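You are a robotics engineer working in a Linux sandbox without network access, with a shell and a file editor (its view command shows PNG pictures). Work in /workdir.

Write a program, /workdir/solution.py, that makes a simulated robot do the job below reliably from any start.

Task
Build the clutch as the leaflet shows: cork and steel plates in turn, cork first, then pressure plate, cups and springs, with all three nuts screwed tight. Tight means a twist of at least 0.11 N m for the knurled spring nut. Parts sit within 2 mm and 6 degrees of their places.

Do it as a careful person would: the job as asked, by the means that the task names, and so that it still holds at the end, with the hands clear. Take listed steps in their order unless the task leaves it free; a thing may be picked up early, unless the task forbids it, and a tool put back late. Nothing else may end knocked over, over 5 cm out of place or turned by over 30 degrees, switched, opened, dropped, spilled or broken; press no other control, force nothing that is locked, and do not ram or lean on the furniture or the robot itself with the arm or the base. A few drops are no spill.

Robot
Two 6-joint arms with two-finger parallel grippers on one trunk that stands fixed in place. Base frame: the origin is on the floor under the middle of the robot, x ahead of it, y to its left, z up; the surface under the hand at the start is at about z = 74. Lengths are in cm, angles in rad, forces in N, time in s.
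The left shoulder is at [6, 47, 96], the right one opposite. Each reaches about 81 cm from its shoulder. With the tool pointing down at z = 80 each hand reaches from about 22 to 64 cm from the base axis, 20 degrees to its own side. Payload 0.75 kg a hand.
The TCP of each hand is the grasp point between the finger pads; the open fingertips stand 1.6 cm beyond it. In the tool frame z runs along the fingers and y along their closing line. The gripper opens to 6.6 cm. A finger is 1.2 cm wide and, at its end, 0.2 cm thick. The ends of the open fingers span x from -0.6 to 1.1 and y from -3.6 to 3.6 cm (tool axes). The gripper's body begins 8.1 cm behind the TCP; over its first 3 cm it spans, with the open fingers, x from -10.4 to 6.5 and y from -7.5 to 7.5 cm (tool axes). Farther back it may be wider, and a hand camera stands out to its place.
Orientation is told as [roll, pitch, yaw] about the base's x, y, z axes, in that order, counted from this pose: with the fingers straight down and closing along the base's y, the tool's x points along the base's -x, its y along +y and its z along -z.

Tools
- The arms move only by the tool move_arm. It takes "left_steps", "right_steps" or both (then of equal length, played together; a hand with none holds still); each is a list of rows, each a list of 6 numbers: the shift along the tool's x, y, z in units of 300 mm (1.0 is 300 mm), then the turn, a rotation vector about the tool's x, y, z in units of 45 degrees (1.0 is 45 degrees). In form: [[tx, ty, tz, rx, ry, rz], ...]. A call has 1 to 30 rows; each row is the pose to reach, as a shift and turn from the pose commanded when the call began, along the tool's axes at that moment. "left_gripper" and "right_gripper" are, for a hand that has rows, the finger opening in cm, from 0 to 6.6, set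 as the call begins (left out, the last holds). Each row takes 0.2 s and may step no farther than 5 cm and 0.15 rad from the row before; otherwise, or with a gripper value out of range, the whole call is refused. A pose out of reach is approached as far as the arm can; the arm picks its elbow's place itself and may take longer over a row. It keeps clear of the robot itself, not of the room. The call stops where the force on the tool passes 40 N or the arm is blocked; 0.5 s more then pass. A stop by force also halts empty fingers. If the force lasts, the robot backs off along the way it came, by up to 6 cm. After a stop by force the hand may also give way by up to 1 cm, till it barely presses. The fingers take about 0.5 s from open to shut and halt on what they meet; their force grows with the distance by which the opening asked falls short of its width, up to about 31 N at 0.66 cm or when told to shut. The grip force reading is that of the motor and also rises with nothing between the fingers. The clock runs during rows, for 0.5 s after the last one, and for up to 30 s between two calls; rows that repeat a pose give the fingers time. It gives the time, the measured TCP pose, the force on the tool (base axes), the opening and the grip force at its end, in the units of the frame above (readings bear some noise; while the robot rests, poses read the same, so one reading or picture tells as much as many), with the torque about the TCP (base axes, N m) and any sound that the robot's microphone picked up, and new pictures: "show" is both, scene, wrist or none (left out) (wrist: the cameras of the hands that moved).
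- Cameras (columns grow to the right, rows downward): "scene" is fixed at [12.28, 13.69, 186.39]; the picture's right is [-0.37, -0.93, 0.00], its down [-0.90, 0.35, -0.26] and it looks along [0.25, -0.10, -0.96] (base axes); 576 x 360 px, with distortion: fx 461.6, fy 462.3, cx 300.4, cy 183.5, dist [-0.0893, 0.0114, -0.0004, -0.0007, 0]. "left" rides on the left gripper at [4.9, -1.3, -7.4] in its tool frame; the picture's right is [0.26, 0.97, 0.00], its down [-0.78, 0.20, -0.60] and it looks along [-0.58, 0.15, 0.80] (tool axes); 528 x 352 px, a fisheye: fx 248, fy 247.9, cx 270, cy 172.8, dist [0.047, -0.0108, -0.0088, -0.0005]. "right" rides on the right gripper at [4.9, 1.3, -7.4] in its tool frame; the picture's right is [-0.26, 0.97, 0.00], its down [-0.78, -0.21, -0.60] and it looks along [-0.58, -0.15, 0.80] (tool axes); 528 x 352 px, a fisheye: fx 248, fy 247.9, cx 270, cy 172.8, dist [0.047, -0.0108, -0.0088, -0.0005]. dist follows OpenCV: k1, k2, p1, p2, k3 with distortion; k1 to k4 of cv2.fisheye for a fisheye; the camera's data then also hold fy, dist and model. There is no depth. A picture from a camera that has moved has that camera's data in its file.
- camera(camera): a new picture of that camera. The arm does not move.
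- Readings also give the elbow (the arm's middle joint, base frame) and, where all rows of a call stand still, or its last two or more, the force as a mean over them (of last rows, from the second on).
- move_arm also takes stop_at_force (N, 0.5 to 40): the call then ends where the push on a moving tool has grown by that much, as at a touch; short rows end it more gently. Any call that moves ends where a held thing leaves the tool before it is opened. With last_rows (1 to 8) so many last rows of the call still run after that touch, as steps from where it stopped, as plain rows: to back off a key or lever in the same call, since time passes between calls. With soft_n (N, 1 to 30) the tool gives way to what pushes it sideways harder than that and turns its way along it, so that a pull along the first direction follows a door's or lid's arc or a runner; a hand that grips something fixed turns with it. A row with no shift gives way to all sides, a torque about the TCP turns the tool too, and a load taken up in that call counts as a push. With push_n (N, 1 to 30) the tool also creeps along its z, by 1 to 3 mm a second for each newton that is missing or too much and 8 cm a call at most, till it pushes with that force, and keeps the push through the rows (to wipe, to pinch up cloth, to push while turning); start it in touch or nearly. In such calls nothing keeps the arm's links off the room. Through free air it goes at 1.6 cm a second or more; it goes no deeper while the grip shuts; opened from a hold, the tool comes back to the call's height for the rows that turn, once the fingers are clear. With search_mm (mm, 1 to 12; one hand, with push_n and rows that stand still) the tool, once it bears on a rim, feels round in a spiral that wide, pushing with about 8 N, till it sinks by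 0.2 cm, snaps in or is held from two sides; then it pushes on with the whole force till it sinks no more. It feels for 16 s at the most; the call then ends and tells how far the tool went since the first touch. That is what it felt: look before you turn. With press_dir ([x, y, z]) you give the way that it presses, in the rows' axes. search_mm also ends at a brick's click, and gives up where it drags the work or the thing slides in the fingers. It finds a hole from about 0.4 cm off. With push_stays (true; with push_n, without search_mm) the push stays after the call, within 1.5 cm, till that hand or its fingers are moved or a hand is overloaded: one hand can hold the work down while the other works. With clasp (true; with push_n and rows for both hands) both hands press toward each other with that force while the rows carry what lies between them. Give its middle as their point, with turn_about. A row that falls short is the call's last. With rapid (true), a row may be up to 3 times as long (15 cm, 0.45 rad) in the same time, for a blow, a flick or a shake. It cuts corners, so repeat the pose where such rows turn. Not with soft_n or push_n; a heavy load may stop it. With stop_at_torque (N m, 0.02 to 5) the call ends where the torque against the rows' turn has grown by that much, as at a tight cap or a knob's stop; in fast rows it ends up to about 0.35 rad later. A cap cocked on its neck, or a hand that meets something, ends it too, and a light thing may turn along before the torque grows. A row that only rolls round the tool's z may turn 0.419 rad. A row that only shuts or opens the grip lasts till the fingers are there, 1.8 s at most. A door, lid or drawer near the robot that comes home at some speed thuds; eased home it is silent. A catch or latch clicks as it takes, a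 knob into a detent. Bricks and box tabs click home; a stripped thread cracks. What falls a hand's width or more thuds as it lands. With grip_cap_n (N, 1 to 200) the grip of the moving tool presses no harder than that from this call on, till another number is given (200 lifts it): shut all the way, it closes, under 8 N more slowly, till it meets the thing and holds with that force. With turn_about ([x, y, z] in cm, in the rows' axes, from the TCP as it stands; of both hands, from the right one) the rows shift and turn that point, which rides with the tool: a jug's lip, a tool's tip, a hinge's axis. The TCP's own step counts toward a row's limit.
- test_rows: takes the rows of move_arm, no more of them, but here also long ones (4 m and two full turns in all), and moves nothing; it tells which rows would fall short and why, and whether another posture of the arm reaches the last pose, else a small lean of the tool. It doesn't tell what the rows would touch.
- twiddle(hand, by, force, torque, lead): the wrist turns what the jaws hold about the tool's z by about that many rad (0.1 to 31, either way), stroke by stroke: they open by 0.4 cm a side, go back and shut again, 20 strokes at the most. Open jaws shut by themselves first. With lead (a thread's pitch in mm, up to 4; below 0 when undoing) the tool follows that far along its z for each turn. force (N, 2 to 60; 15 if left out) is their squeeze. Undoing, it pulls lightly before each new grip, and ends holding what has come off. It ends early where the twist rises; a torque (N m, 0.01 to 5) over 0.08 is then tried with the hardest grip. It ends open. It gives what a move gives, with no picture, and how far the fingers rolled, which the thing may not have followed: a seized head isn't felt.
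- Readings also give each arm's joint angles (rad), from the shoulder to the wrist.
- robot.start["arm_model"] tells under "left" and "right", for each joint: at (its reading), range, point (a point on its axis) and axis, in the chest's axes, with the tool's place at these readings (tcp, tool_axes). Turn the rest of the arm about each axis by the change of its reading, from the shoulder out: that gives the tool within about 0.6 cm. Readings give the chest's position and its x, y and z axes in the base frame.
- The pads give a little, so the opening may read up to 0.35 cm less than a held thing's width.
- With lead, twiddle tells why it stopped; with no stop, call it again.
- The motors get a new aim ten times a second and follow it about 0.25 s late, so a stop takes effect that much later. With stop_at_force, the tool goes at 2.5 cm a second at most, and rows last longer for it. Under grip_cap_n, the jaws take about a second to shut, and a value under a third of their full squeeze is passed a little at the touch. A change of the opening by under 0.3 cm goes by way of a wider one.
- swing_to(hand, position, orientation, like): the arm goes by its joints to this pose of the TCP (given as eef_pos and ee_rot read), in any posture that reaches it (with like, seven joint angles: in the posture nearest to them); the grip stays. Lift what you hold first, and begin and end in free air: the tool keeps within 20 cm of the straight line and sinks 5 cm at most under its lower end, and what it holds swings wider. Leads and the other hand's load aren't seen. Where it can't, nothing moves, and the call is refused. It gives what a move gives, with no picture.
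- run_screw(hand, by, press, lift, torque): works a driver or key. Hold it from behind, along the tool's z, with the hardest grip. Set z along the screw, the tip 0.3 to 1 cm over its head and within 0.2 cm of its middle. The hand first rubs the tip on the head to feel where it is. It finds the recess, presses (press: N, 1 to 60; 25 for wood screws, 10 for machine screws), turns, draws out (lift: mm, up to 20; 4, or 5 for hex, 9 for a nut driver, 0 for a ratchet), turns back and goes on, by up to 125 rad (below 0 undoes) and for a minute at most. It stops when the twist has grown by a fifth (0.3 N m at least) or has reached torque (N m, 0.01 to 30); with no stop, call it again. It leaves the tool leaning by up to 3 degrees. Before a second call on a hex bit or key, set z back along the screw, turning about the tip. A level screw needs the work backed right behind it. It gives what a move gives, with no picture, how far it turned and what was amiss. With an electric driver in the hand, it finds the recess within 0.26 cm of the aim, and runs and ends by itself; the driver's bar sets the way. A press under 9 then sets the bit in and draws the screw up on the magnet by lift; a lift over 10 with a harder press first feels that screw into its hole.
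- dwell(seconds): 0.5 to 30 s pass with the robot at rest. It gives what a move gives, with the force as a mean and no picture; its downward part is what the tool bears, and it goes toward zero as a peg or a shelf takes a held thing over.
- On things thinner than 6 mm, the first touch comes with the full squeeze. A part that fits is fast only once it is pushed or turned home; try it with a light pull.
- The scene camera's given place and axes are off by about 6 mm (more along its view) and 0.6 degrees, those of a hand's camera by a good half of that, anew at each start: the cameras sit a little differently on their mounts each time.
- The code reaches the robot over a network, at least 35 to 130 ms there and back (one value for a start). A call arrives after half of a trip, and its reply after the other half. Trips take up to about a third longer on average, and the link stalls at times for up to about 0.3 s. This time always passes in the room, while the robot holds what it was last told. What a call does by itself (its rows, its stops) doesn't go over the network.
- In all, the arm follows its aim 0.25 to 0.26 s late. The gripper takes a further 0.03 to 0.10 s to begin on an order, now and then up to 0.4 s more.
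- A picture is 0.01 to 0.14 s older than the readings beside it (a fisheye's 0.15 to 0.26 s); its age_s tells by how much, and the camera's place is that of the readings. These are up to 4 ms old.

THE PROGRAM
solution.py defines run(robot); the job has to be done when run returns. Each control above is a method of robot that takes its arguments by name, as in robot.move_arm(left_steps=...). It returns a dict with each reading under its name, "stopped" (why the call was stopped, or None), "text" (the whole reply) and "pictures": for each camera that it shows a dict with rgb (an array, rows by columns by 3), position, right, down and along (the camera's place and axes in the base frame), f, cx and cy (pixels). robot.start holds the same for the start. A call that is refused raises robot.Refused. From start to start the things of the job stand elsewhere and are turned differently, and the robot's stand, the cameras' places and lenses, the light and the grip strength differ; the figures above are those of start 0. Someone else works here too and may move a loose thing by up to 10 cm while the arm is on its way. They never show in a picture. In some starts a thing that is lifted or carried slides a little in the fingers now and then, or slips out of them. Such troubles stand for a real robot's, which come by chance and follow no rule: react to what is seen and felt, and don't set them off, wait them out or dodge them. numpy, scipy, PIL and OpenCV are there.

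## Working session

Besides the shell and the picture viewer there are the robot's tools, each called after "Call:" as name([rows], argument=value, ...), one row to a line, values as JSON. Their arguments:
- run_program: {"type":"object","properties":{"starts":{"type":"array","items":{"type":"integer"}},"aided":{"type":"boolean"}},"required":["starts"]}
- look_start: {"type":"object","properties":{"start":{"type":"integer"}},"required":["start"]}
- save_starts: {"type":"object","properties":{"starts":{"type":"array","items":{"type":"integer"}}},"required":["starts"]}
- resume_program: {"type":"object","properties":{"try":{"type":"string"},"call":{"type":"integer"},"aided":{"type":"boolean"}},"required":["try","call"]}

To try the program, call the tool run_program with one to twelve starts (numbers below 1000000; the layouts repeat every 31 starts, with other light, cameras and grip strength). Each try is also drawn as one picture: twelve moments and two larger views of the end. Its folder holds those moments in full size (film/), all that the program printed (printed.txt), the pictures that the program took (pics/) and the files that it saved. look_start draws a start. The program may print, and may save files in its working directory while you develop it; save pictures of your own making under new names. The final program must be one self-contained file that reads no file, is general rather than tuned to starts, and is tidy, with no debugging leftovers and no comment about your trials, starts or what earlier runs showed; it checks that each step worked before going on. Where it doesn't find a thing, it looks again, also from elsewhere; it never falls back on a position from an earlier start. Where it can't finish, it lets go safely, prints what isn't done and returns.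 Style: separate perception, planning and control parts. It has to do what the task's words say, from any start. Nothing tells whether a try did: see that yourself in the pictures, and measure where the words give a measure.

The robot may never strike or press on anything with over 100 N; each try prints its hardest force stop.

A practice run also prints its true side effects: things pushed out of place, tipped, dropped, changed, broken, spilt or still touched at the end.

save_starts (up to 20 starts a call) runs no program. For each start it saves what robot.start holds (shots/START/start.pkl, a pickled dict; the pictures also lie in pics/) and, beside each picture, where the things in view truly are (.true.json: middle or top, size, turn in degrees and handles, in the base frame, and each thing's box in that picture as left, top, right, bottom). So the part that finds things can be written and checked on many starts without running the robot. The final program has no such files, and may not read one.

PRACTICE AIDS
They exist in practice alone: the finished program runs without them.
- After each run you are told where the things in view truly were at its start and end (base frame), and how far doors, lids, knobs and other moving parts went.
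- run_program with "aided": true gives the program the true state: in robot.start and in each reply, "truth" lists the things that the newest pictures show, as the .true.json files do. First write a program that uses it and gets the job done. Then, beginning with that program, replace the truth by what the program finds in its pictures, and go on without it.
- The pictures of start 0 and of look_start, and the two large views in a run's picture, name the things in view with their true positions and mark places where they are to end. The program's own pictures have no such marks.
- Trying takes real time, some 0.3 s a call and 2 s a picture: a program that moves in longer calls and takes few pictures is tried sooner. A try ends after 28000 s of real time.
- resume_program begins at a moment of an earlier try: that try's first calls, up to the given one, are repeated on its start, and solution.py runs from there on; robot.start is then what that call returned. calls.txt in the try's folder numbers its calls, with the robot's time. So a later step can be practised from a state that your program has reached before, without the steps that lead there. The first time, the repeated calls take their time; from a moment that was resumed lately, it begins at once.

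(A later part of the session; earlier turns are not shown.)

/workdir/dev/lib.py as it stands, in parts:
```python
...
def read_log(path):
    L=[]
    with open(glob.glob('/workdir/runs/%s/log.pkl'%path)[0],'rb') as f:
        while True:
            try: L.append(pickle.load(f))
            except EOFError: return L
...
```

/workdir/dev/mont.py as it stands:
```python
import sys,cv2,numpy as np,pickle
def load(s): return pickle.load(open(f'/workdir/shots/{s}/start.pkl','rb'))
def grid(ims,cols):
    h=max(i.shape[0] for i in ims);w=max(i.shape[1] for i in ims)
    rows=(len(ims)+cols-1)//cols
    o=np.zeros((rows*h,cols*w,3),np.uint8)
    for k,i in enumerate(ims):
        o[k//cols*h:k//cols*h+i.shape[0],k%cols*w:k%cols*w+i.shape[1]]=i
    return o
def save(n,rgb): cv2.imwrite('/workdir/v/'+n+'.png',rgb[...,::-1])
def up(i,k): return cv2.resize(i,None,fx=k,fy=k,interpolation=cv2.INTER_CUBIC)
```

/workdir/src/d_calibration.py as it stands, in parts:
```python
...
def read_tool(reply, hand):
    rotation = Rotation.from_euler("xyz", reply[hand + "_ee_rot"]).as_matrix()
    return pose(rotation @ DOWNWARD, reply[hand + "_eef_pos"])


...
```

View /workdir/v/a.png

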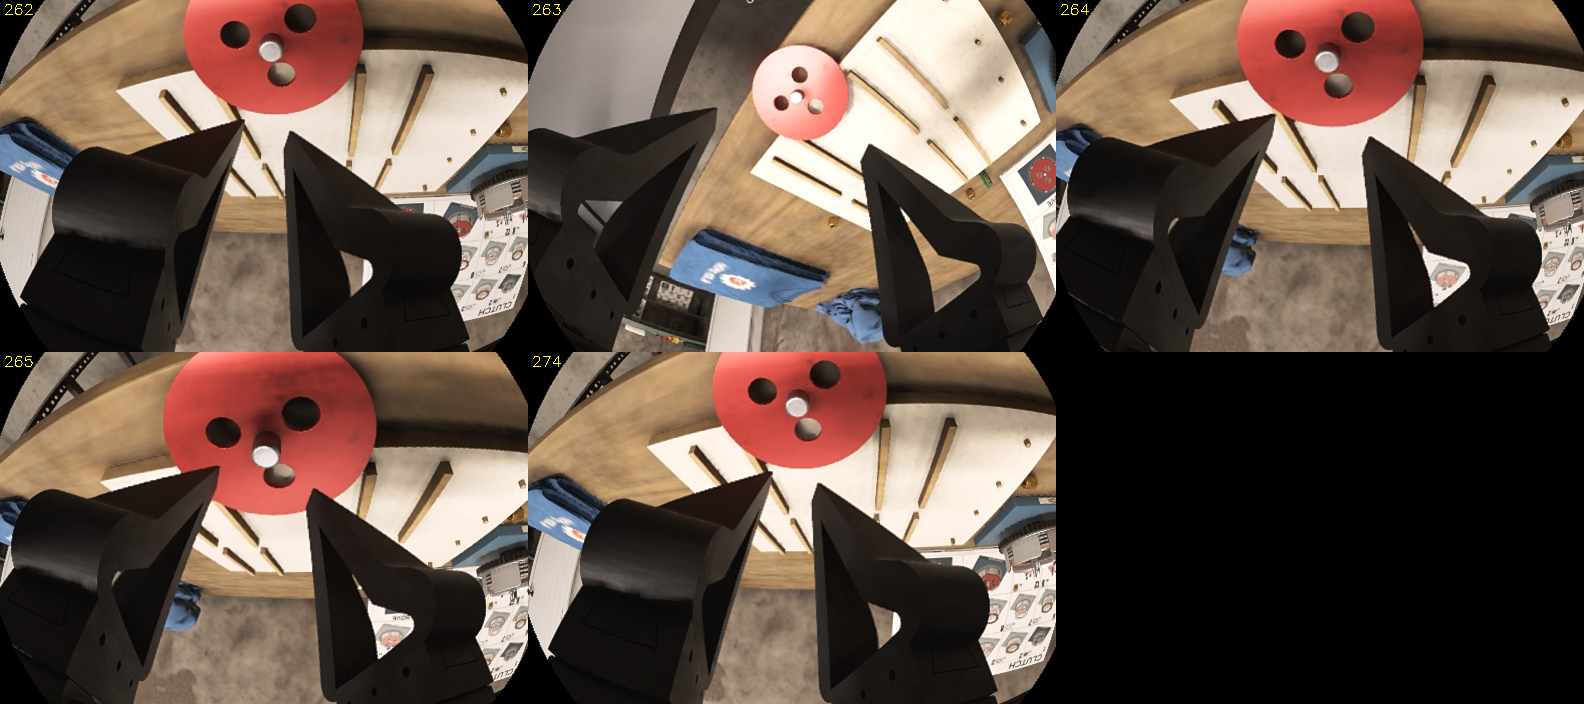

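```bash
cd /workdir; cat runs/02*/notes.txt | grep TEXT | sed -E 's/^\[[0-9]+\] //; s/[0-9.]+/N/g' | cut -c1-150 | sort | uniq -c | sort -rn | head -12; cd dev; cat > /tmp/q.py <<'E'
from lib import *
for run in sorted(glob.glob('/workdir/runs/02*')):
    L=read_log(run.split('/')[-1]);S=L[0][2];seen=0
    for k,(n,kw,r) in enumerate(L):
        if isinstance(r,dict) and 'out of reach' in r['text'] and seen<3:
            h='left' if 'left_steps' in kw else 'right';T=read_tool(r,h);seen+=1
            print(run[-11:],k,h,T[:3,3],'x',T[:3,0],'z',T[:3,2],'elbow',r[h+'_elbow'],[l for l in r['text'].split('\n') if 'out of reach' in l][0][52:150])
E
python3 - < /tmp/q.py; python3 -c "
from PIL import Image
a=Image.open('/workdir/runs/021_start24/film.png');print(a.size)
a=Image.open('/workdir/shots/24/pics/000_scene.png') if __import__('os').path.exists('/workdir/shots/24/pics/000_scene.png') else None
a.resize((1152,720)).save('/workdir/v/a.png')"
```

```text
     21 TEXT left hand out of reach, approached as far as the arm can: row N (row N: the arm would meet the robot's body; short by N cm and N rad)
021_start24 254 left [ 26.88 -13.55  79.58] x [-0.68  0.47 -0.57] z [ 0.54 -0.22 -0.82] elbow [11.02, 18.51, 106.05]  can: row 1 (row 1: the arm would meet the robot's body; short by 0.4 cm and 0.0 rad)
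021_start24 256 left [ 26.99 -13.63  79.48] x [-0.67  0.46 -0.58] z [ 0.54 -0.22 -0.81] elbow [10.98, 18.56, 105.89]  can: row 2 (row 2: the arm would meet the robot's body; short by 0.8 cm and 0.0 rad)
021_start24 257 left [ 27.   -13.64  79.47] x [-0.67  0.46 -0.58] z [ 0.54 -0.22 -0.81] elbow [10.98, 18.56, 105.89]  can: row 1 (row 1: the arm would meet the robot's body; short by 0.6 cm and 0.0 rad)
(1280, 1000)
```

View /workdir/v/a.png

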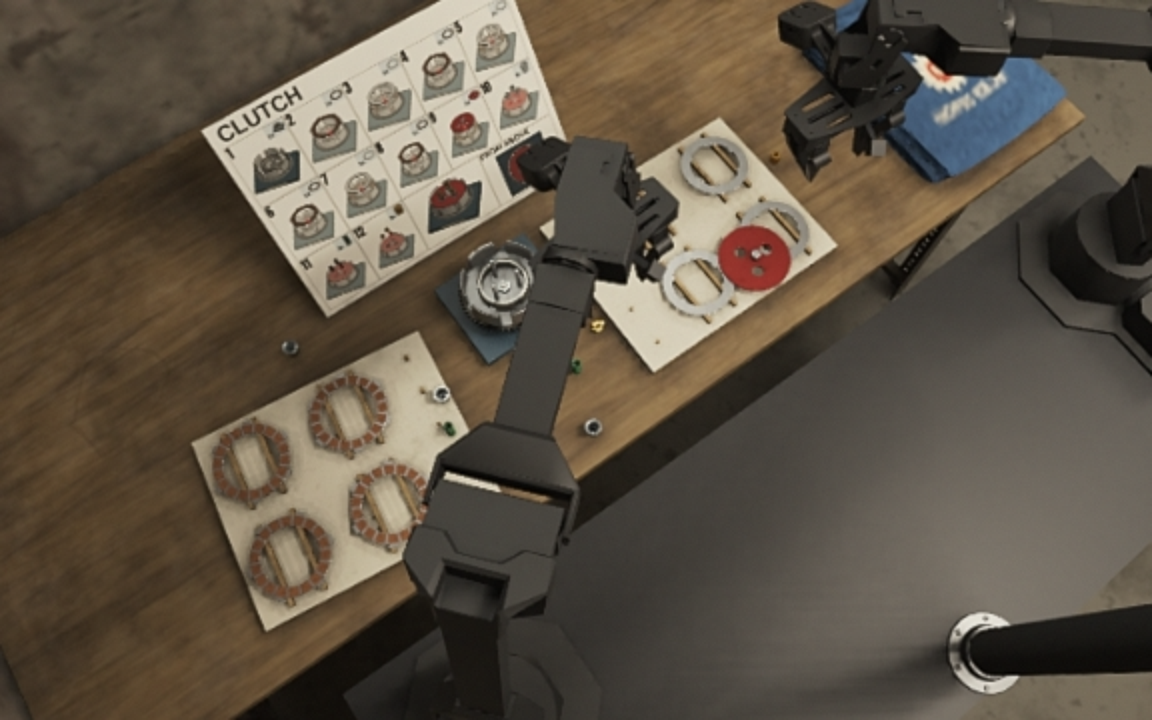

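```bash
cd /workdir; ls; wc src/*; cat build.sh
```

```text
__pycache__
build.sh
dev
exp
pics
runs
shots
solution.py
src
start0
v
   202    801   6550 src/a_geometry.py
   468   2525  20764 src/b_shapes.py
   400   2568  20943 src/c_vision.py
   143    709   7072 src/d_calibration.py
   208   1234  11183 src/e_scene.py
    99    621   5130 src/h_space.py
   292   1919  15767 src/i_plan.py
   174    952   8800 src/k_arm.py
   154    618   6402 src/l_work.py
   122    647   6225 src/m_survey.py
   131    730   6964 src/n_fit.py
   120    553   5734 src/o_nut.py
   136    489   5504 src/p_job.py
  2649  14366 127038 total
#!/bin/bash
# build.sh            -> final solution.py ;  build.sh exp.py -> solution.py with harness + experiment
cd /workdir
if [ -z "$1" ]; then cat src/*.py > solution.py; else (echo "import os;os.environ['OPENBLAS_NUM_THREADS']='1'"; cat src/*.py dev/harness.py "$@") > solution.py; fi
python3 -m py_compile solution.py && wc -l solution.py
```

```bash
cd /workdir; cat src/k_arm.py
```

```text
# --------------------------------------------------------------------------
# Control: one arm
# --------------------------------------------------------------------------

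class Arm:
    """Moves one hand to true poses.

    A joint follows its aim only once that lies beyond the joint's friction (PLAY) and its
    sag, so the aims are led by that much; `slack` is where each aim lies within the play.
    """

    PLAY = np.array([4.0, 5.0, 5.0, 2.5, 2.5, 4.0]) * 1e-3
    LOADED_PLAY = np.array([0.0, 0.011, 0.0, 0.0, 0.0, 0.0])
    LIGHT = np.array([0, 0, 0, 1, 1, 1])
    SAG = np.array([-0.022, -0.02, 0.0])
    ROW_SHIFT, ROW_TURN, MOST_ROWS = 4.0, 0.13, 30

    def __init__(self, robot, hand, calibration):
        self.robot, self.hand, self.calibration = robot, hand, calibration
        self.linkage = calibration.linkage[hand]
        self.slack, self.lag = np.zeros(6), np.zeros(6)
        self.read(robot.start)

    def read(self, reply):
        self.joints = self.linkage.joints(read_tool(reply, self.hand))
        self.gap = reply[self.hand + "_finger_gap"]
        self.torque = np.array(reply[self.hand + "_wrist_torque"])
        self.reply = reply

    def tool(self):
        return self.calibration.tool(self.hand, self.joints)

    def joints_for(self, tool):
        return self.calibration.joints(self.hand, tool, 0.15)

    def holds(self):
        """Whether something keeps the shut fingers apart."""
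        return self.gap > 0.5

    def play(self, joints):
        return self.PLAY + self.LOADED_PLAY * self.linkage.levers(joints)[0]

    def aim(self, joints, slack):
        aim = joints + slack
        aim[Calibration.SAGGING] += self.SAG * self.linkage.levers(joints)
        return aim

    def aims(self, path):
        """The poses to command for passing through joint readings, and the readings and slack at the end."""
        slack, before = self.slack * self.LIGHT, self.joints
        poses = [self.linkage.forward(self.aim(self.joints, self.slack))]
        for joints in path:
            moving = np.abs(joints - before) > 4e-4
            slack = np.where(moving, self.play(joints) * np.sign(joints - before), slack)
            before = np.where(moving, joints, before)
            last, following = poses[-1], self.linkage.forward(self.aim(before, slack))
            step = step_between(last, following)
            count = 1 + int(max(np.linalg.norm(step[:3]) / 4.9, np.linalg.norm(step[3:]) / 0.147))
            poses += [blend(last, following, (k + 1) / count) for k in range(count)]
        return poses, before, slack

    def send(self, steps, gap=None, **options):
        """Plays steps from the commanded pose, in cm and rad along the tool's axes."""
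        rows = [list(np.r_[step[:3] / 30, step[3:] / (np.pi / 4)]) for step in np.array(steps, float)]
        if gap is not None:
            options[self.hand + "_gripper"] = float(np.clip(gap, 0, 6.6))
        try:
            self.read(self.robot.move_arm(**{self.hand + "_steps": rows}, **options))
        except self.robot.Refused as refusal:
            raise Setback("a move was refused: %s" % refusal) from refusal

    def follow(self, path, gap=None, rest=0, **options):
        """Passes through joint readings, one a row, and stays at the last for `rest` more rows."""
        poses, joints, slack = self.aims(path)
        if len(poses) - 1 + rest > self.MOST_ROWS:
            part = min(len(path) * 2 // 3, self.MOST_ROWS - 4)
            self.follow(path[:part], gap, **{**options, "show": "none"})
            return self.follow(path[part:], None, rest, **options)
        self.send([step_between(poses[0], aim) for aim in poses[1:] + poses[-1:] * rest], gap, **options)
        self.lag = slack + joints - self.joints
        self.slack = np.clip(self.lag, -self.play(joints), self.play(joints))
        self.heed_stop()

    def heed_block(self):
        """Notes that the last move fell short because the hand met something."""
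        self.slack = self.lag

    def heed_stop(self):
        """A stop puts the aims where the joints are; any but the asked one on torque is a setback."""
        if self.reply["stopped"]:
            self.slack = self.joints - self.aim(self.joints, 0)
            if "torque grew" not in self.reply["stopped"]:
                raise Setback(self.reply["stopped"])

    def roll(self, angle, pivot, stride=0.4, **options):
        """Turns the wrist alone, about a line along the fingers; this shakes the other joints to their aims."""
        count = 1 + int(abs(angle) / stride)
        self.send([np.r_[0, 0, 0, 0, 0, angle * (k + 1) / count] for k in range(count)],
                  turn_about=[float(pivot[0]), float(pivot[1]), 0.0], **options)
        self.slack = self.slack * np.exp(-(angle / 3) ** 2)
        self.slack[5] = np.sign(angle) * self.PLAY[5]
        self.heed_stop()

    def swivel(self, angle, pivot, **options):
        """Turns the hand slowly clockwise about the vertical through a riding point."""
        shares = np.linspace(0, 1, 2 + int(abs(angle) / 0.07))[1:]
        self.follow([self.joints_for(swivelled(self.tool(), pivot, share * angle)) for share in shares], **options)

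    def rub(self, tool, shifts):
        """Presses toward a pose that lies within something, and moves about there."""
        path = [self.joints_for(shifted(tool, shift)) for shift in [np.zeros(3)] + shifts]
        self.follow(np.repeat(path, 2, axis=0))
        self.heed_block()

    def rows_for(self, start, end, stride):
        step = step_between(start, end)
        return 1 + int(max(np.linalg.norm(step[:3]) / stride, np.linalg.norm(step[3:]) / self.ROW_TURN))

    def glide(self, tool, stride=2.0, **options):
        """Goes straight to a pose."""
        start = self.tool()
        count = self.rows_for(start, tool, stride)
        self.follow([self.joints_for(blend(start, tool, (k + 1) / count)) for k in range(count)], **options)

    def travel(self, waypoints, **options):
        """Goes through joint readings, easing in and out."""
        corners = np.array([self.joints] + list(waypoints))
        fine = np.concatenate([np.linspace(a, b, 20, endpoint=False) for a, b in zip(corners, corners[1:])]
                              + [corners[-1:]])
        tools = [self.linkage.forward(joints) for joints in fine]
        steps = np.array([step_between(a, b) for a, b in zip(tools, tools[1:])])
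        costs = np.maximum(np.linalg.norm(steps[:, :3], axis=1) / self.ROW_SHIFT,
                           np.linalg.norm(steps[:, 3:], axis=1) / self.ROW_TURN) + 1e-9
        progress = np.r_[0, np.cumsum(costs)]
        count = int(progress[-1] + 3)
        pace = np.minimum(np.minimum(np.arange(count), np.arange(count)[::-1]) * 0.35 + 0.3, 1.0)
        marks = np.cumsum(pace) / pace.sum() * progress[-1]
        self.follow(np.array([np.interp(marks, progress, column) for column in fine.T]).T, **options)

    def miss(self, tool, point):
        """How far a point that rides with the tool is from where a pose would put it, and the turn about the vertical."""
        return self.miss_at(self.joints, tool, point)

    def miss_at(self, joints, tool, point):
        now = self.calibration.tool(self.hand, joints)
        return np.r_[apply(tool, point) - apply(now, point), turn_vector(tool[:3, :3] @ now[:3, :3].T)[2]]

    def edge(self, tool, point, stride=1.0, **options):
        """Brings a riding point to its place: the height by the arm, the rest by the wrist, which has little play."""
        rise = self.miss(tool, point)[2]
        joints = self.joints_for(raised(self.tool(), rise)) if abs(rise) > 0.12 else self.joints.copy()
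        for _ in range(2):
            axes, pivots = (rows[3:] for rows in self.linkage.axes(joints + self.calibration.offsets(self.hand, joints)))
            answer = np.c_[np.cross(axes, apply(tool, point) - pivots)[:, :2], axes[:, 2]].T
            joints[3:] += np.linalg.solve(answer, self.miss_at(joints, tool, point)[[0, 1, 3]])
        count = 1 + int(max(abs(rise) / stride, np.abs(joints - self.joints).max() / self.ROW_TURN))
        self.follow(np.linspace(self.joints, joints, count + 1)[1:], **options)

    def settle(self, tool, point, within=0.07, tries=4):
        """Corrects the hand till the readings put a riding point over its place."""
        for _ in range(tries):
            miss = self.miss(tool, point)
            if np.hypot(miss[0], miss[1]) < within and abs(miss[3]) < 0.012:
                return
            self.edge(raised(tool, -miss[2]), point)

    def grip(self, gap, **options):
        self.follow([self.joints], gap, rest=2, **options)

    def shot(self):
        """The picture of the last reply."""
        return Shot(self.hand, self.joints, self.gap, self.reply["pictures"][self.hand])
```

```bash
cd /workdir; cat src/l_work.py src/n_fit.py src/o_nut.py
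```

```text
# --------------------------------------------------------------------------
# Control: looking, picking up and putting down
# --------------------------------------------------------------------------

SEE = {"rest": 2, "show": "wrist"}


class Load:
    """A part in a hand, and its pose in the tool's frame."""

    def __init__(self, part, hold, held):
        self.part, self.hold, self.held = part, hold, held
        self.shape = part.shape

    def points(self):
        return apply(self.held, self.shape.extent())

    def foot(self):
        """The middle of the part's underside, in the tool's frame."""
        return apply(self.held, self.shape.bottom * UP)

    def true_hold(self):
        return self.hold._replace(tool=inverse(self.held))


class Worker:
    """Handles the loose parts, with one arm at a time."""

    def __init__(self, robot):
        self.scene = Scene(robot.start)
        self.space = Space(self.scene)
        self.planner = Planner(self.scene, self.space)
        self.arms = {hand: Arm(robot, hand, self.scene.calibration) for hand in SIDES}
        self.arm, self.load = self.arms["left"], None
        self.parked = set()

    def park(self, hand):
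        if hand not in self.parked:
            self.arm = self.arms[hand]
            self.go(pose(DOWNWARD, (32, 50 * SIDES[hand], 100)))
            self.parked.add(hand)

    def use(self, hand):
        """Makes a hand the working one, with the other out of its way."""
        for other in set(SIDES) - {hand}:
            self.park(other)
        self.arm = self.arms[hand]
        self.parked.discard(hand)

    def go(self, tool, **options):
        arm = self.arm
        points = [HAND_BODY, finger_points(max(arm.gap, options.get("gap") or 0))[::3]]
        points += [self.load.points()] if self.load else []
        arm.travel(self.space.route(arm.hand, arm.joints, arm.joints_for(tool), np.concatenate(points)), **options)

    def rise(self, height=Planner.HOVER):
        self.arm.glide(raised(self.arm.tool(), height), 1.5, **SEE)

    def picture(self):
        return self.scene.calibration.picture(self.arm.shot())

    def look(self, target, distance, spin=0.0, slant=0.0, hands=SIDES):
        """Takes a picture of a point with the hand that sees it best; gives None if none does."""
        views = []
        for hand in hands:
            cost, tool = self.space.view(hand, np.asarray(target, float), distance, spin, slant)
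            views.append((cost + 0.25 * (hand != self.arm.hand), hand, tool))
        _, hand, tool = min(views, key=first)
        if tool is None:
            return None
        self.use(hand)
        self.go(tool, gap=6.6, **SEE)
        return self.picture()

    def sight(self, part, reach):
        """Finds a loose part anew in the newest picture, and gives the change of its pose."""
        place = self.scene.refit(self.picture(), part, reach)
        if place is None:
            self.scene.lose(part)
            raise Setback("the %s is not where it was" % part.shape.name)
        change, part.pose = place @ inverse(part.pose), place
        return change

    def pick(self, part, move):
        self.use(move.hand)
        arm, hold = self.arm, move.hold
        tool = move.grasp @ hold.tool
        self.go(raised(tool, Planner.HOVER), gap=max(hold.width + ROOM, 4.0), **SEE)
        tool = self.sight(part, 1.2) @ tool
        arm.glide(raised(tool, 2.0), 1.0, **SEE)
        tool = self.sight(part, 0.4) @ tool
        arm.edge(raised(tool, 1.0), hold.pinch, gap=hold.width + ROOM + 0.3)
        arm.settle(tool, hold.pinch, 0.12)
        arm.edge(tool, hold.pinch)
        note('pick miss', arm.miss(tool, hold.pinch))
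        if arm.miss(tool, hold.pinch)[2] < -0.2:
            arm.edge(tool, hold.pinch)
        arm.settle(tool, hold.pinch, 0.1, 2)
        arm.grip(0)
        note('gap', arm.gap, 'of', hold.width, arm.miss(tool, hold.pinch))
        if abs(arm.gap - hold.width + 0.12) > 0.35:
            arm.grip(max(arm.gap, hold.width) + ROOM)
            self.scene.lose(part)
            raise Setback("the fingers missed the %s" % part.shape.name)
        held = inverse(arm.tool()) @ tool @ inverse(hold.tool)
        held[1, 3] -= apply(held, apply(hold.tool, hold.pinch))[1]
        self.load = Load(part, hold, held)
        self.scene.parts.remove(part)
        self.rise()
        self.check_load(firm=False)

    def check_load(self, firm=True):
        """Finds how the part lies in the fingers now, and gives the picture."""
        load, tool, picture = self.load, self.arm.tool(), self.picture()
        if not self.arm.holds():
            raise Setback("the %s slipped out" % load.shape.name)
        fit = self.scene.refit_held(picture, tool, load.shape, load.held, firm)
        note('held', in_tool(load.held, inverse(tool) @ fit.pose), '%.2f %d gap %.2f' % (fit.support, fit.count, self.arm.gap), tell(fit.pose), true_near(load.shape, fit.pose))
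        load.held, load.part.pose = inverse(tool) @ fit.pose, fit.pose
        return picture

    def let_go(self):
        self.arm.grip(max(self.arm.gap, self.load.hold.width) + 0.5)
        self.load = None

    def put_down(self, place):
        """Sets the held part down; `place` is its pose there."""
        arm, load = self.arm, self.load
        self.go(raised(place, Planner.HOVER) @ inverse(load.held), **SEE)
        self.check_load()
        arm.glide(raised(place, 1.2) @ inverse(load.held), 1.2)
        tool = raised(place, 0.05) @ inverse(load.held)
        arm.edge(tool, load.foot(), 0.5)
        note('put miss', arm.miss(tool, load.foot()))
        if arm.miss(tool, load.foot())[2] < -0.2:
            arm.edge(tool, load.foot(), 0.5)
        load.part.pose = shifted(place, -arm.miss(tool, load.foot())[:3] * (1, 1, 0))
        self.scene.parts.append(load.part)
        self.let_go()
        self.rise()
        self.sight(load.part, 0.8)

    def withdraw(self):
        """Takes the hand up and away from a step that failed; what it still holds is set down."""
        arm, load = self.arm, self.load
        if load and not arm.holds():
            self.scene.leads.append(Thing(load.shape, arm.tool() @ load.held))
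            self.load = None
        if arm.tool()[2, 3] < TABLE + 14:
            self.rise()
        if self.load:
            self.put_down(self.planner.resting_place(arm.hand, load.true_hold(), load.part))


# --------------------------------------------------------------------------
# Control: putting a part into the basket
# --------------------------------------------------------------------------

class Fitter:
    """Brings the held part to its seat, by what the hand's camera sees of the part and the basket."""

    DITHER = [(0, 0), (0, 0), (0.12, 0), (-0.12, 0), (0, 0.12), (0, -0.12)]

    def __init__(self, worker):
        self.worker, self.scene, self.planner = worker, worker.scene, worker.planner

    def over_seat(self, place, bottom):
        """The tool's pose with the held part's underside at this height over its place in the basket."""
        load = self.worker.load
        return self.scene.basket.pose @ raised(place, bottom - place[2, 3] - load.shape.bottom) @ inverse(load.held)

    def check_aim(self, settled):
        load = self.worker.load
        seen = self.scene.refit_basket(self.worker.check_load(), [load.part], settled)
        note('  in basket', tell(inverse(self.scene.basket.pose) @ load.part.pose))
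        return seen

    def line_up(self, place, bottom, settled):
        """Takes the held part to a height, and centres it there."""
        arm, load = self.worker.arm, self.worker.load
        arm.edge(self.over_seat(place, bottom), load.foot())
        arm.settle(self.over_seat(place, bottom), load.foot(), 0.1)
        arm.follow([arm.joints], show="wrist")
        if not self.check_aim(settled) and not settled:
            self.scene.basket_lost = True
            raise Setback("the basket is not where it was")
        arm.settle(self.over_seat(place, bottom), load.foot())
        note('lined', arm.miss(self.over_seat(place, bottom), load.foot()))

    def bring(self, seat):
        """Brings the held part to just over the studs, and gives the pose in which it is to go down."""
        worker = self.worker
        place = self.planner.in_basket(worker.arm.hand, worker.load.true_hold(), seat)[1]
        if place is None:
            raise Setback("the %s does not fit in as it is held" % seat.shape.name)
        worker.go(self.over_seat(place, 12.0), **SEE)
        self.check_aim(False)
        worker.arm.glide(self.over_seat(place, 10.2), 1.0)
        self.line_up(place, Basket.stud_top + 0.6, False)
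        return place

    def lower(self, place, bottom):
        """Lowers the held part to a height; tells whether it got there."""
        arm, foot, tool = self.worker.arm, self.worker.load.foot(), self.over_seat(place, bottom)
        arm.edge(tool, foot, 0.5)
        note('lowered', arm.miss(tool, foot))
        if -0.7 < arm.miss(tool, foot)[2] < -0.3:
            arm.edge(tool, foot, 0.5)
            note('lowered', arm.miss(tool, foot))
        if arm.miss(tool, foot)[2] < -0.3:
            arm.heed_block()
        return arm.miss(tool, foot)[2] >= -0.3

    def work_down(self, place, above, bottom, settled):
        """Lowers the held part past an edge; where it catches, it is lifted and tried a little to the side."""
        for count, shift in enumerate(self.DITHER):
            aim = shifted(place, (*shift, 0))
            if count:
                self.line_up(aim, above, settled)
            if self.lower(aim, bottom):
                return
        raise Setback("the %s does not go down" % self.worker.load.shape.name)

    def insert(self, seat):
        worker, shape = self.worker, seat.shape
        place, above = self.bring(seat), Basket.wall_top + 0.45
        if isinstance(shape, Sleeve):
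            self.work_down(place, Basket.stud_top + 0.6, above + 0.2, False)
        self.line_up(place, above, True)
        drop = self.planner.release_height(seat._replace(pose=place), worker.load.held)
        self.work_down(place, above, place[2, 3] + shape.bottom + drop, True)
        load = worker.load
        worker.let_go()
        if isinstance(shape, SteelPlate):
            outward = unit(worker.arm.tool()[:3, :3] @ (-load.held[:3, 3] * (0, 1, 0)))
            worker.arm.edge(shifted(worker.arm.tool(), 0.4 * outward), load.hold.pinch, rest=1)
        worker.rise()

    def hang_of(self, seat, picture):
        """How far the highest side of a part stands over its seat, and the part's pose; None if it is not seen."""
        scene = self.scene
        scene.refit_basket(picture, [Thing(seat.shape, scene.basket.pose @ seat.pose)])
        fit = scene.seat_fit(picture, seat)
        hang = fit.pose[2, 3] - seat.pose[2, 3] + 0.75 * seat.shape.size * np.sin(lean_of(fit.pose))
        note('LAID', seat.shape.name, 'hang %.2f' % hang, tell(fit.pose), 'want', tell(seat.pose), '%.2f %d' % (fit.support, fit.count), true_near(seat.shape, scene.basket.pose @ fit.pose), true_near(Basket, scene.basket.pose))
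        return (hang, fit.pose) if merit(fit) > seat.shape.seated_merit else (None, None)

    def ease_in(self, seat, place):
        """Sets the shut fingers on the highest side of a part that hangs, and draws it to and fro."""
        worker, frame = self.worker, self.scene.basket.pose
        bearing = np.arctan2(-place[1, 2], -place[0, 2])
        point = place[:3, 3] + seat.shape.touch_radius * (heading(bearing) + np.tan(lean_of(place)) * UP)
        point[2] += 0 if isinstance(seat.shape, Plate) else seat.shape.top
        hand, tool = self.planner.touch(point)
        worker.use(hand)
        worker.go(raised(tool, Planner.HOVER), gap=0, **SEE)
        self.scene.refit_basket(worker.picture(), [Thing(seat.shape, frame @ place)])
        arm, tool = worker.arm, self.scene.basket.pose @ inverse(frame) @ tool
        arm.glide(raised(tool, 1.5), 1.0)
        arm.edge(raised(tool, 0.7), TIP)
        arm.settle(tool, TIP, 0.12)
        outward, along = frame[:3, :3] @ heading(bearing), frame[:3, :3] @ heading(bearing + np.pi / 2)
        arm.rub(raised(tool, -0.5), [0.3 * outward, 0.3 * outward + 0.35 * along, 0.3 * outward - 0.35 * along,
                                     -0.2 * outward, 0.2 * outward])
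        note('eased', arm.miss(tool, TIP))
        worker.rise()

    def check_seat(self, seat):
        """Makes sure that a part which was let go sits in its seat, and helps it in if it hangs."""
        worker, frame = self.worker, self.scene.basket.pose
        picture = worker.picture()
        for spin in (0, 1.3, -1.3, 0, 1.3, -1.3):
            hang, place = self.hang_of(seat, picture) if picture else (None, None)
            if hang is not None and hang < seat.shape.most_hang:
                return
            picture = worker.look(apply(frame, seat.pose[:3, 3]), seat.shape.close_look, spin, 0.35)
            hang, place = self.hang_of(seat, picture) if picture else (None, None)
            if hang is not None and hang < seat.shape.most_hang:
                return
            if hang is not None:
                self.ease_in(seat, place)
            picture = worker.picture() if hang is not None else None
        raise Impasse("the %s does not sit in its place" % seat.shape.name)


# --------------------------------------------------------------------------
# Control: screwing a nut on
# --------------------------------------------------------------------------

class NutRunner:
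    """Starts a nut on its stud, runs it down by long rolls of the wrist and pulls it tight."""

    OPEN = 2.6
    CAUGHT, SNUG, TIGHT = 0.07, 0.1, 0.125
    PULL, AFTER_PULL = 0.9, 0.4
    FEWEST_TURNS, MOST_TURNS = 4.5, 13

    def __init__(self, fitter):
        self.fitter, self.worker, self.scene, self.planner = fitter, fitter.worker, fitter.scene, fitter.planner

    def felt(self):
        """Whether the last move was stopped by the twist."""
        return bool(self.worker.arm.reply["stopped"])

    def start(self, seat):
        """Sets the held nut on its stud; the thread has caught once the nut does not turn backward."""
        fitter, worker, arm = self.fitter, self.worker, self.worker.arm
        place = fitter.bring(seat)
        for count, shift in enumerate(fitter.DITHER):
            aim, foot = shifted(place, (*shift, 0)), worker.load.foot()
            if count:
                arm.glide(fitter.over_seat(aim, Basket.stud_top + 1.2), 0.7)
                fitter.line_up(aim, Basket.stud_top + 0.6, False)
            arm.edge(fitter.over_seat(aim, Basket.stud_top - 0.6), foot, 0.3)
            note('nut down', arm.miss(fitter.over_seat(aim, Basket.stud_top - 0.3), foot), arm.torque)
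            arm.heed_block()
            pivot, before = worker.load.hold.pinch, arm.joints[5]
            arm.roll(-0.5, pivot, 0.1, stop_at_torque=self.CAUGHT)
            caught = self.felt()
            note('nut back', caught, '%.2f' % (arm.joints[5] - before), arm.miss(fitter.over_seat(aim, Basket.stud_top - 0.3), foot), arm.torque)
            arm.grip(0)
            arm.roll(before - arm.joints[5] + 0.5 * caught, pivot, 0.13)
            if caught:
                worker.let_go()
                return worker.rise(3.0)
        raise Setback("the nut's thread did not catch")

    def take_hold(self, seat, sweep, angle):
        """Shuts the fingers on the nut, with the wrist rolled by an angle from the middle of its stroke."""
        worker, arm = self.worker, self.worker.arm

        def goal():
            return rolled(self.planner.nut_grip(arm.hand, seat, sweep), NUT_PINCH, angle)

        if np.linalg.norm(arm.miss(goal(), NUT_PINCH)[:3]) > 1.2:
            worker.go(raised(goal(), 3.0), gap=self.OPEN, **SEE)
        else:
            arm.grip(self.OPEN)
            arm.roll(arm.joints_for(goal())[5] - arm.joints[5], NUT_PINCH, show="wrist")
        note('  back', arm.miss(goal(), NUT_PINCH), true_near(Nut, self.scene.basket.pose @ seat.pose), true_near(Basket, self.scene.basket.pose))
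        if not self.scene.refit_basket(worker.picture()) and arm.miss(goal(), NUT_PINCH)[2] < -1.2:
            self.scene.basket_lost = True
            raise Setback("the basket is not where it was")
        tool = goal()
        if arm.miss(tool, NUT_PINCH)[2] < -2:
            arm.glide(raised(tool, 1.8), 1.0)
            arm.settle(tool, NUT_PINCH, 0.15, 2)
        elif arm.tool()[:3, 2] @ tool[:3, 2] < np.cos(2.5 * DEG):
            arm.glide(tool, 1.0)
        for _ in range(2):
            if abs(arm.miss(tool, NUT_PINCH)[2]) > 0.25:
                arm.edge(tool, NUT_PINCH, 0.5)
        arm.settle(tool, NUT_PINCH, 0.12, 2)
        arm.grip(0)
        note('  hold', arm.miss(tool, NUT_PINCH), 'gap', arm.gap, 'lean %.0f' % (180 - lean_of(tool) / DEG))
        if not 1.1 < arm.gap < 1.95:
            raise Setback("the fingers missed the nut on its stud")

    def spin(self, seat):
        """One long stroke; gives its angle, and whether the nut grew stiff."""
        arm = self.worker.arm
        half = self.planner.nut_stroke(arm.hand, seat)
        self.take_hold(seat, 0.0, -half)
        before = arm.joints[5]
        arm.roll(2 * half, NUT_PINCH, stop_at_torque=self.SNUG)
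        note('spin %.2f of %.2f' % (arm.joints[5] - before, 2 * half), self.felt(), arm.torque, arm.gap)
        return arm.joints[5] - before, self.felt()

    def pull(self, seat):
        """One short stroke truly about the stud; tells whether the nut was tight."""
        arm, half = self.worker.arm, (self.PULL + self.AFTER_PULL) / 2
        self.take_hold(seat, -half, 0.0)
        before = yaw_of(arm.tool() @ pose(DOWNWARD))
        arm.swivel(self.PULL, NUT_PINCH, stop_at_torque=self.TIGHT)
        tight = self.felt()
        note('pull %.2f' % wrap(before - yaw_of(arm.tool() @ pose(DOWNWARD))), tight, arm.torque, arm.gap)
        if tight:
            arm.swivel(self.AFTER_PULL, NUT_PINCH)
            note('after', arm.torque, arm.gap)
        return tight

    def leave(self):
        self.worker.arm.grip(self.OPEN)
        self.worker.rise()

    def tighten(self, seat, progress):
        """Turns a started nut till it is tight twice running; `progress` counts the turns by stud."""
        self.worker.use(self.planner.nut_hand(seat))
        stiff, tight = False, 0
        try:
            while tight < 2 or progress[seat.stud] < self.FEWEST_TURNS:
                if progress[seat.stud] > self.MOST_TURNS:
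                    raise Impasse("a nut was not felt to be tight")
                if stiff:
                    stiff = self.pull(seat)
                    tight, angle = (tight + 1) * stiff, self.PULL
                else:
                    angle, stiff = self.spin(seat)
                progress[seat.stud] += angle / (2 * np.pi)
                note('turns %.2f' % progress[seat.stud])
        finally:
            self.leave()
        note('NUT DONE', true_near(Nut, self.scene.basket.pose @ seat.pose), true_near(Basket, self.scene.basket.pose))
```

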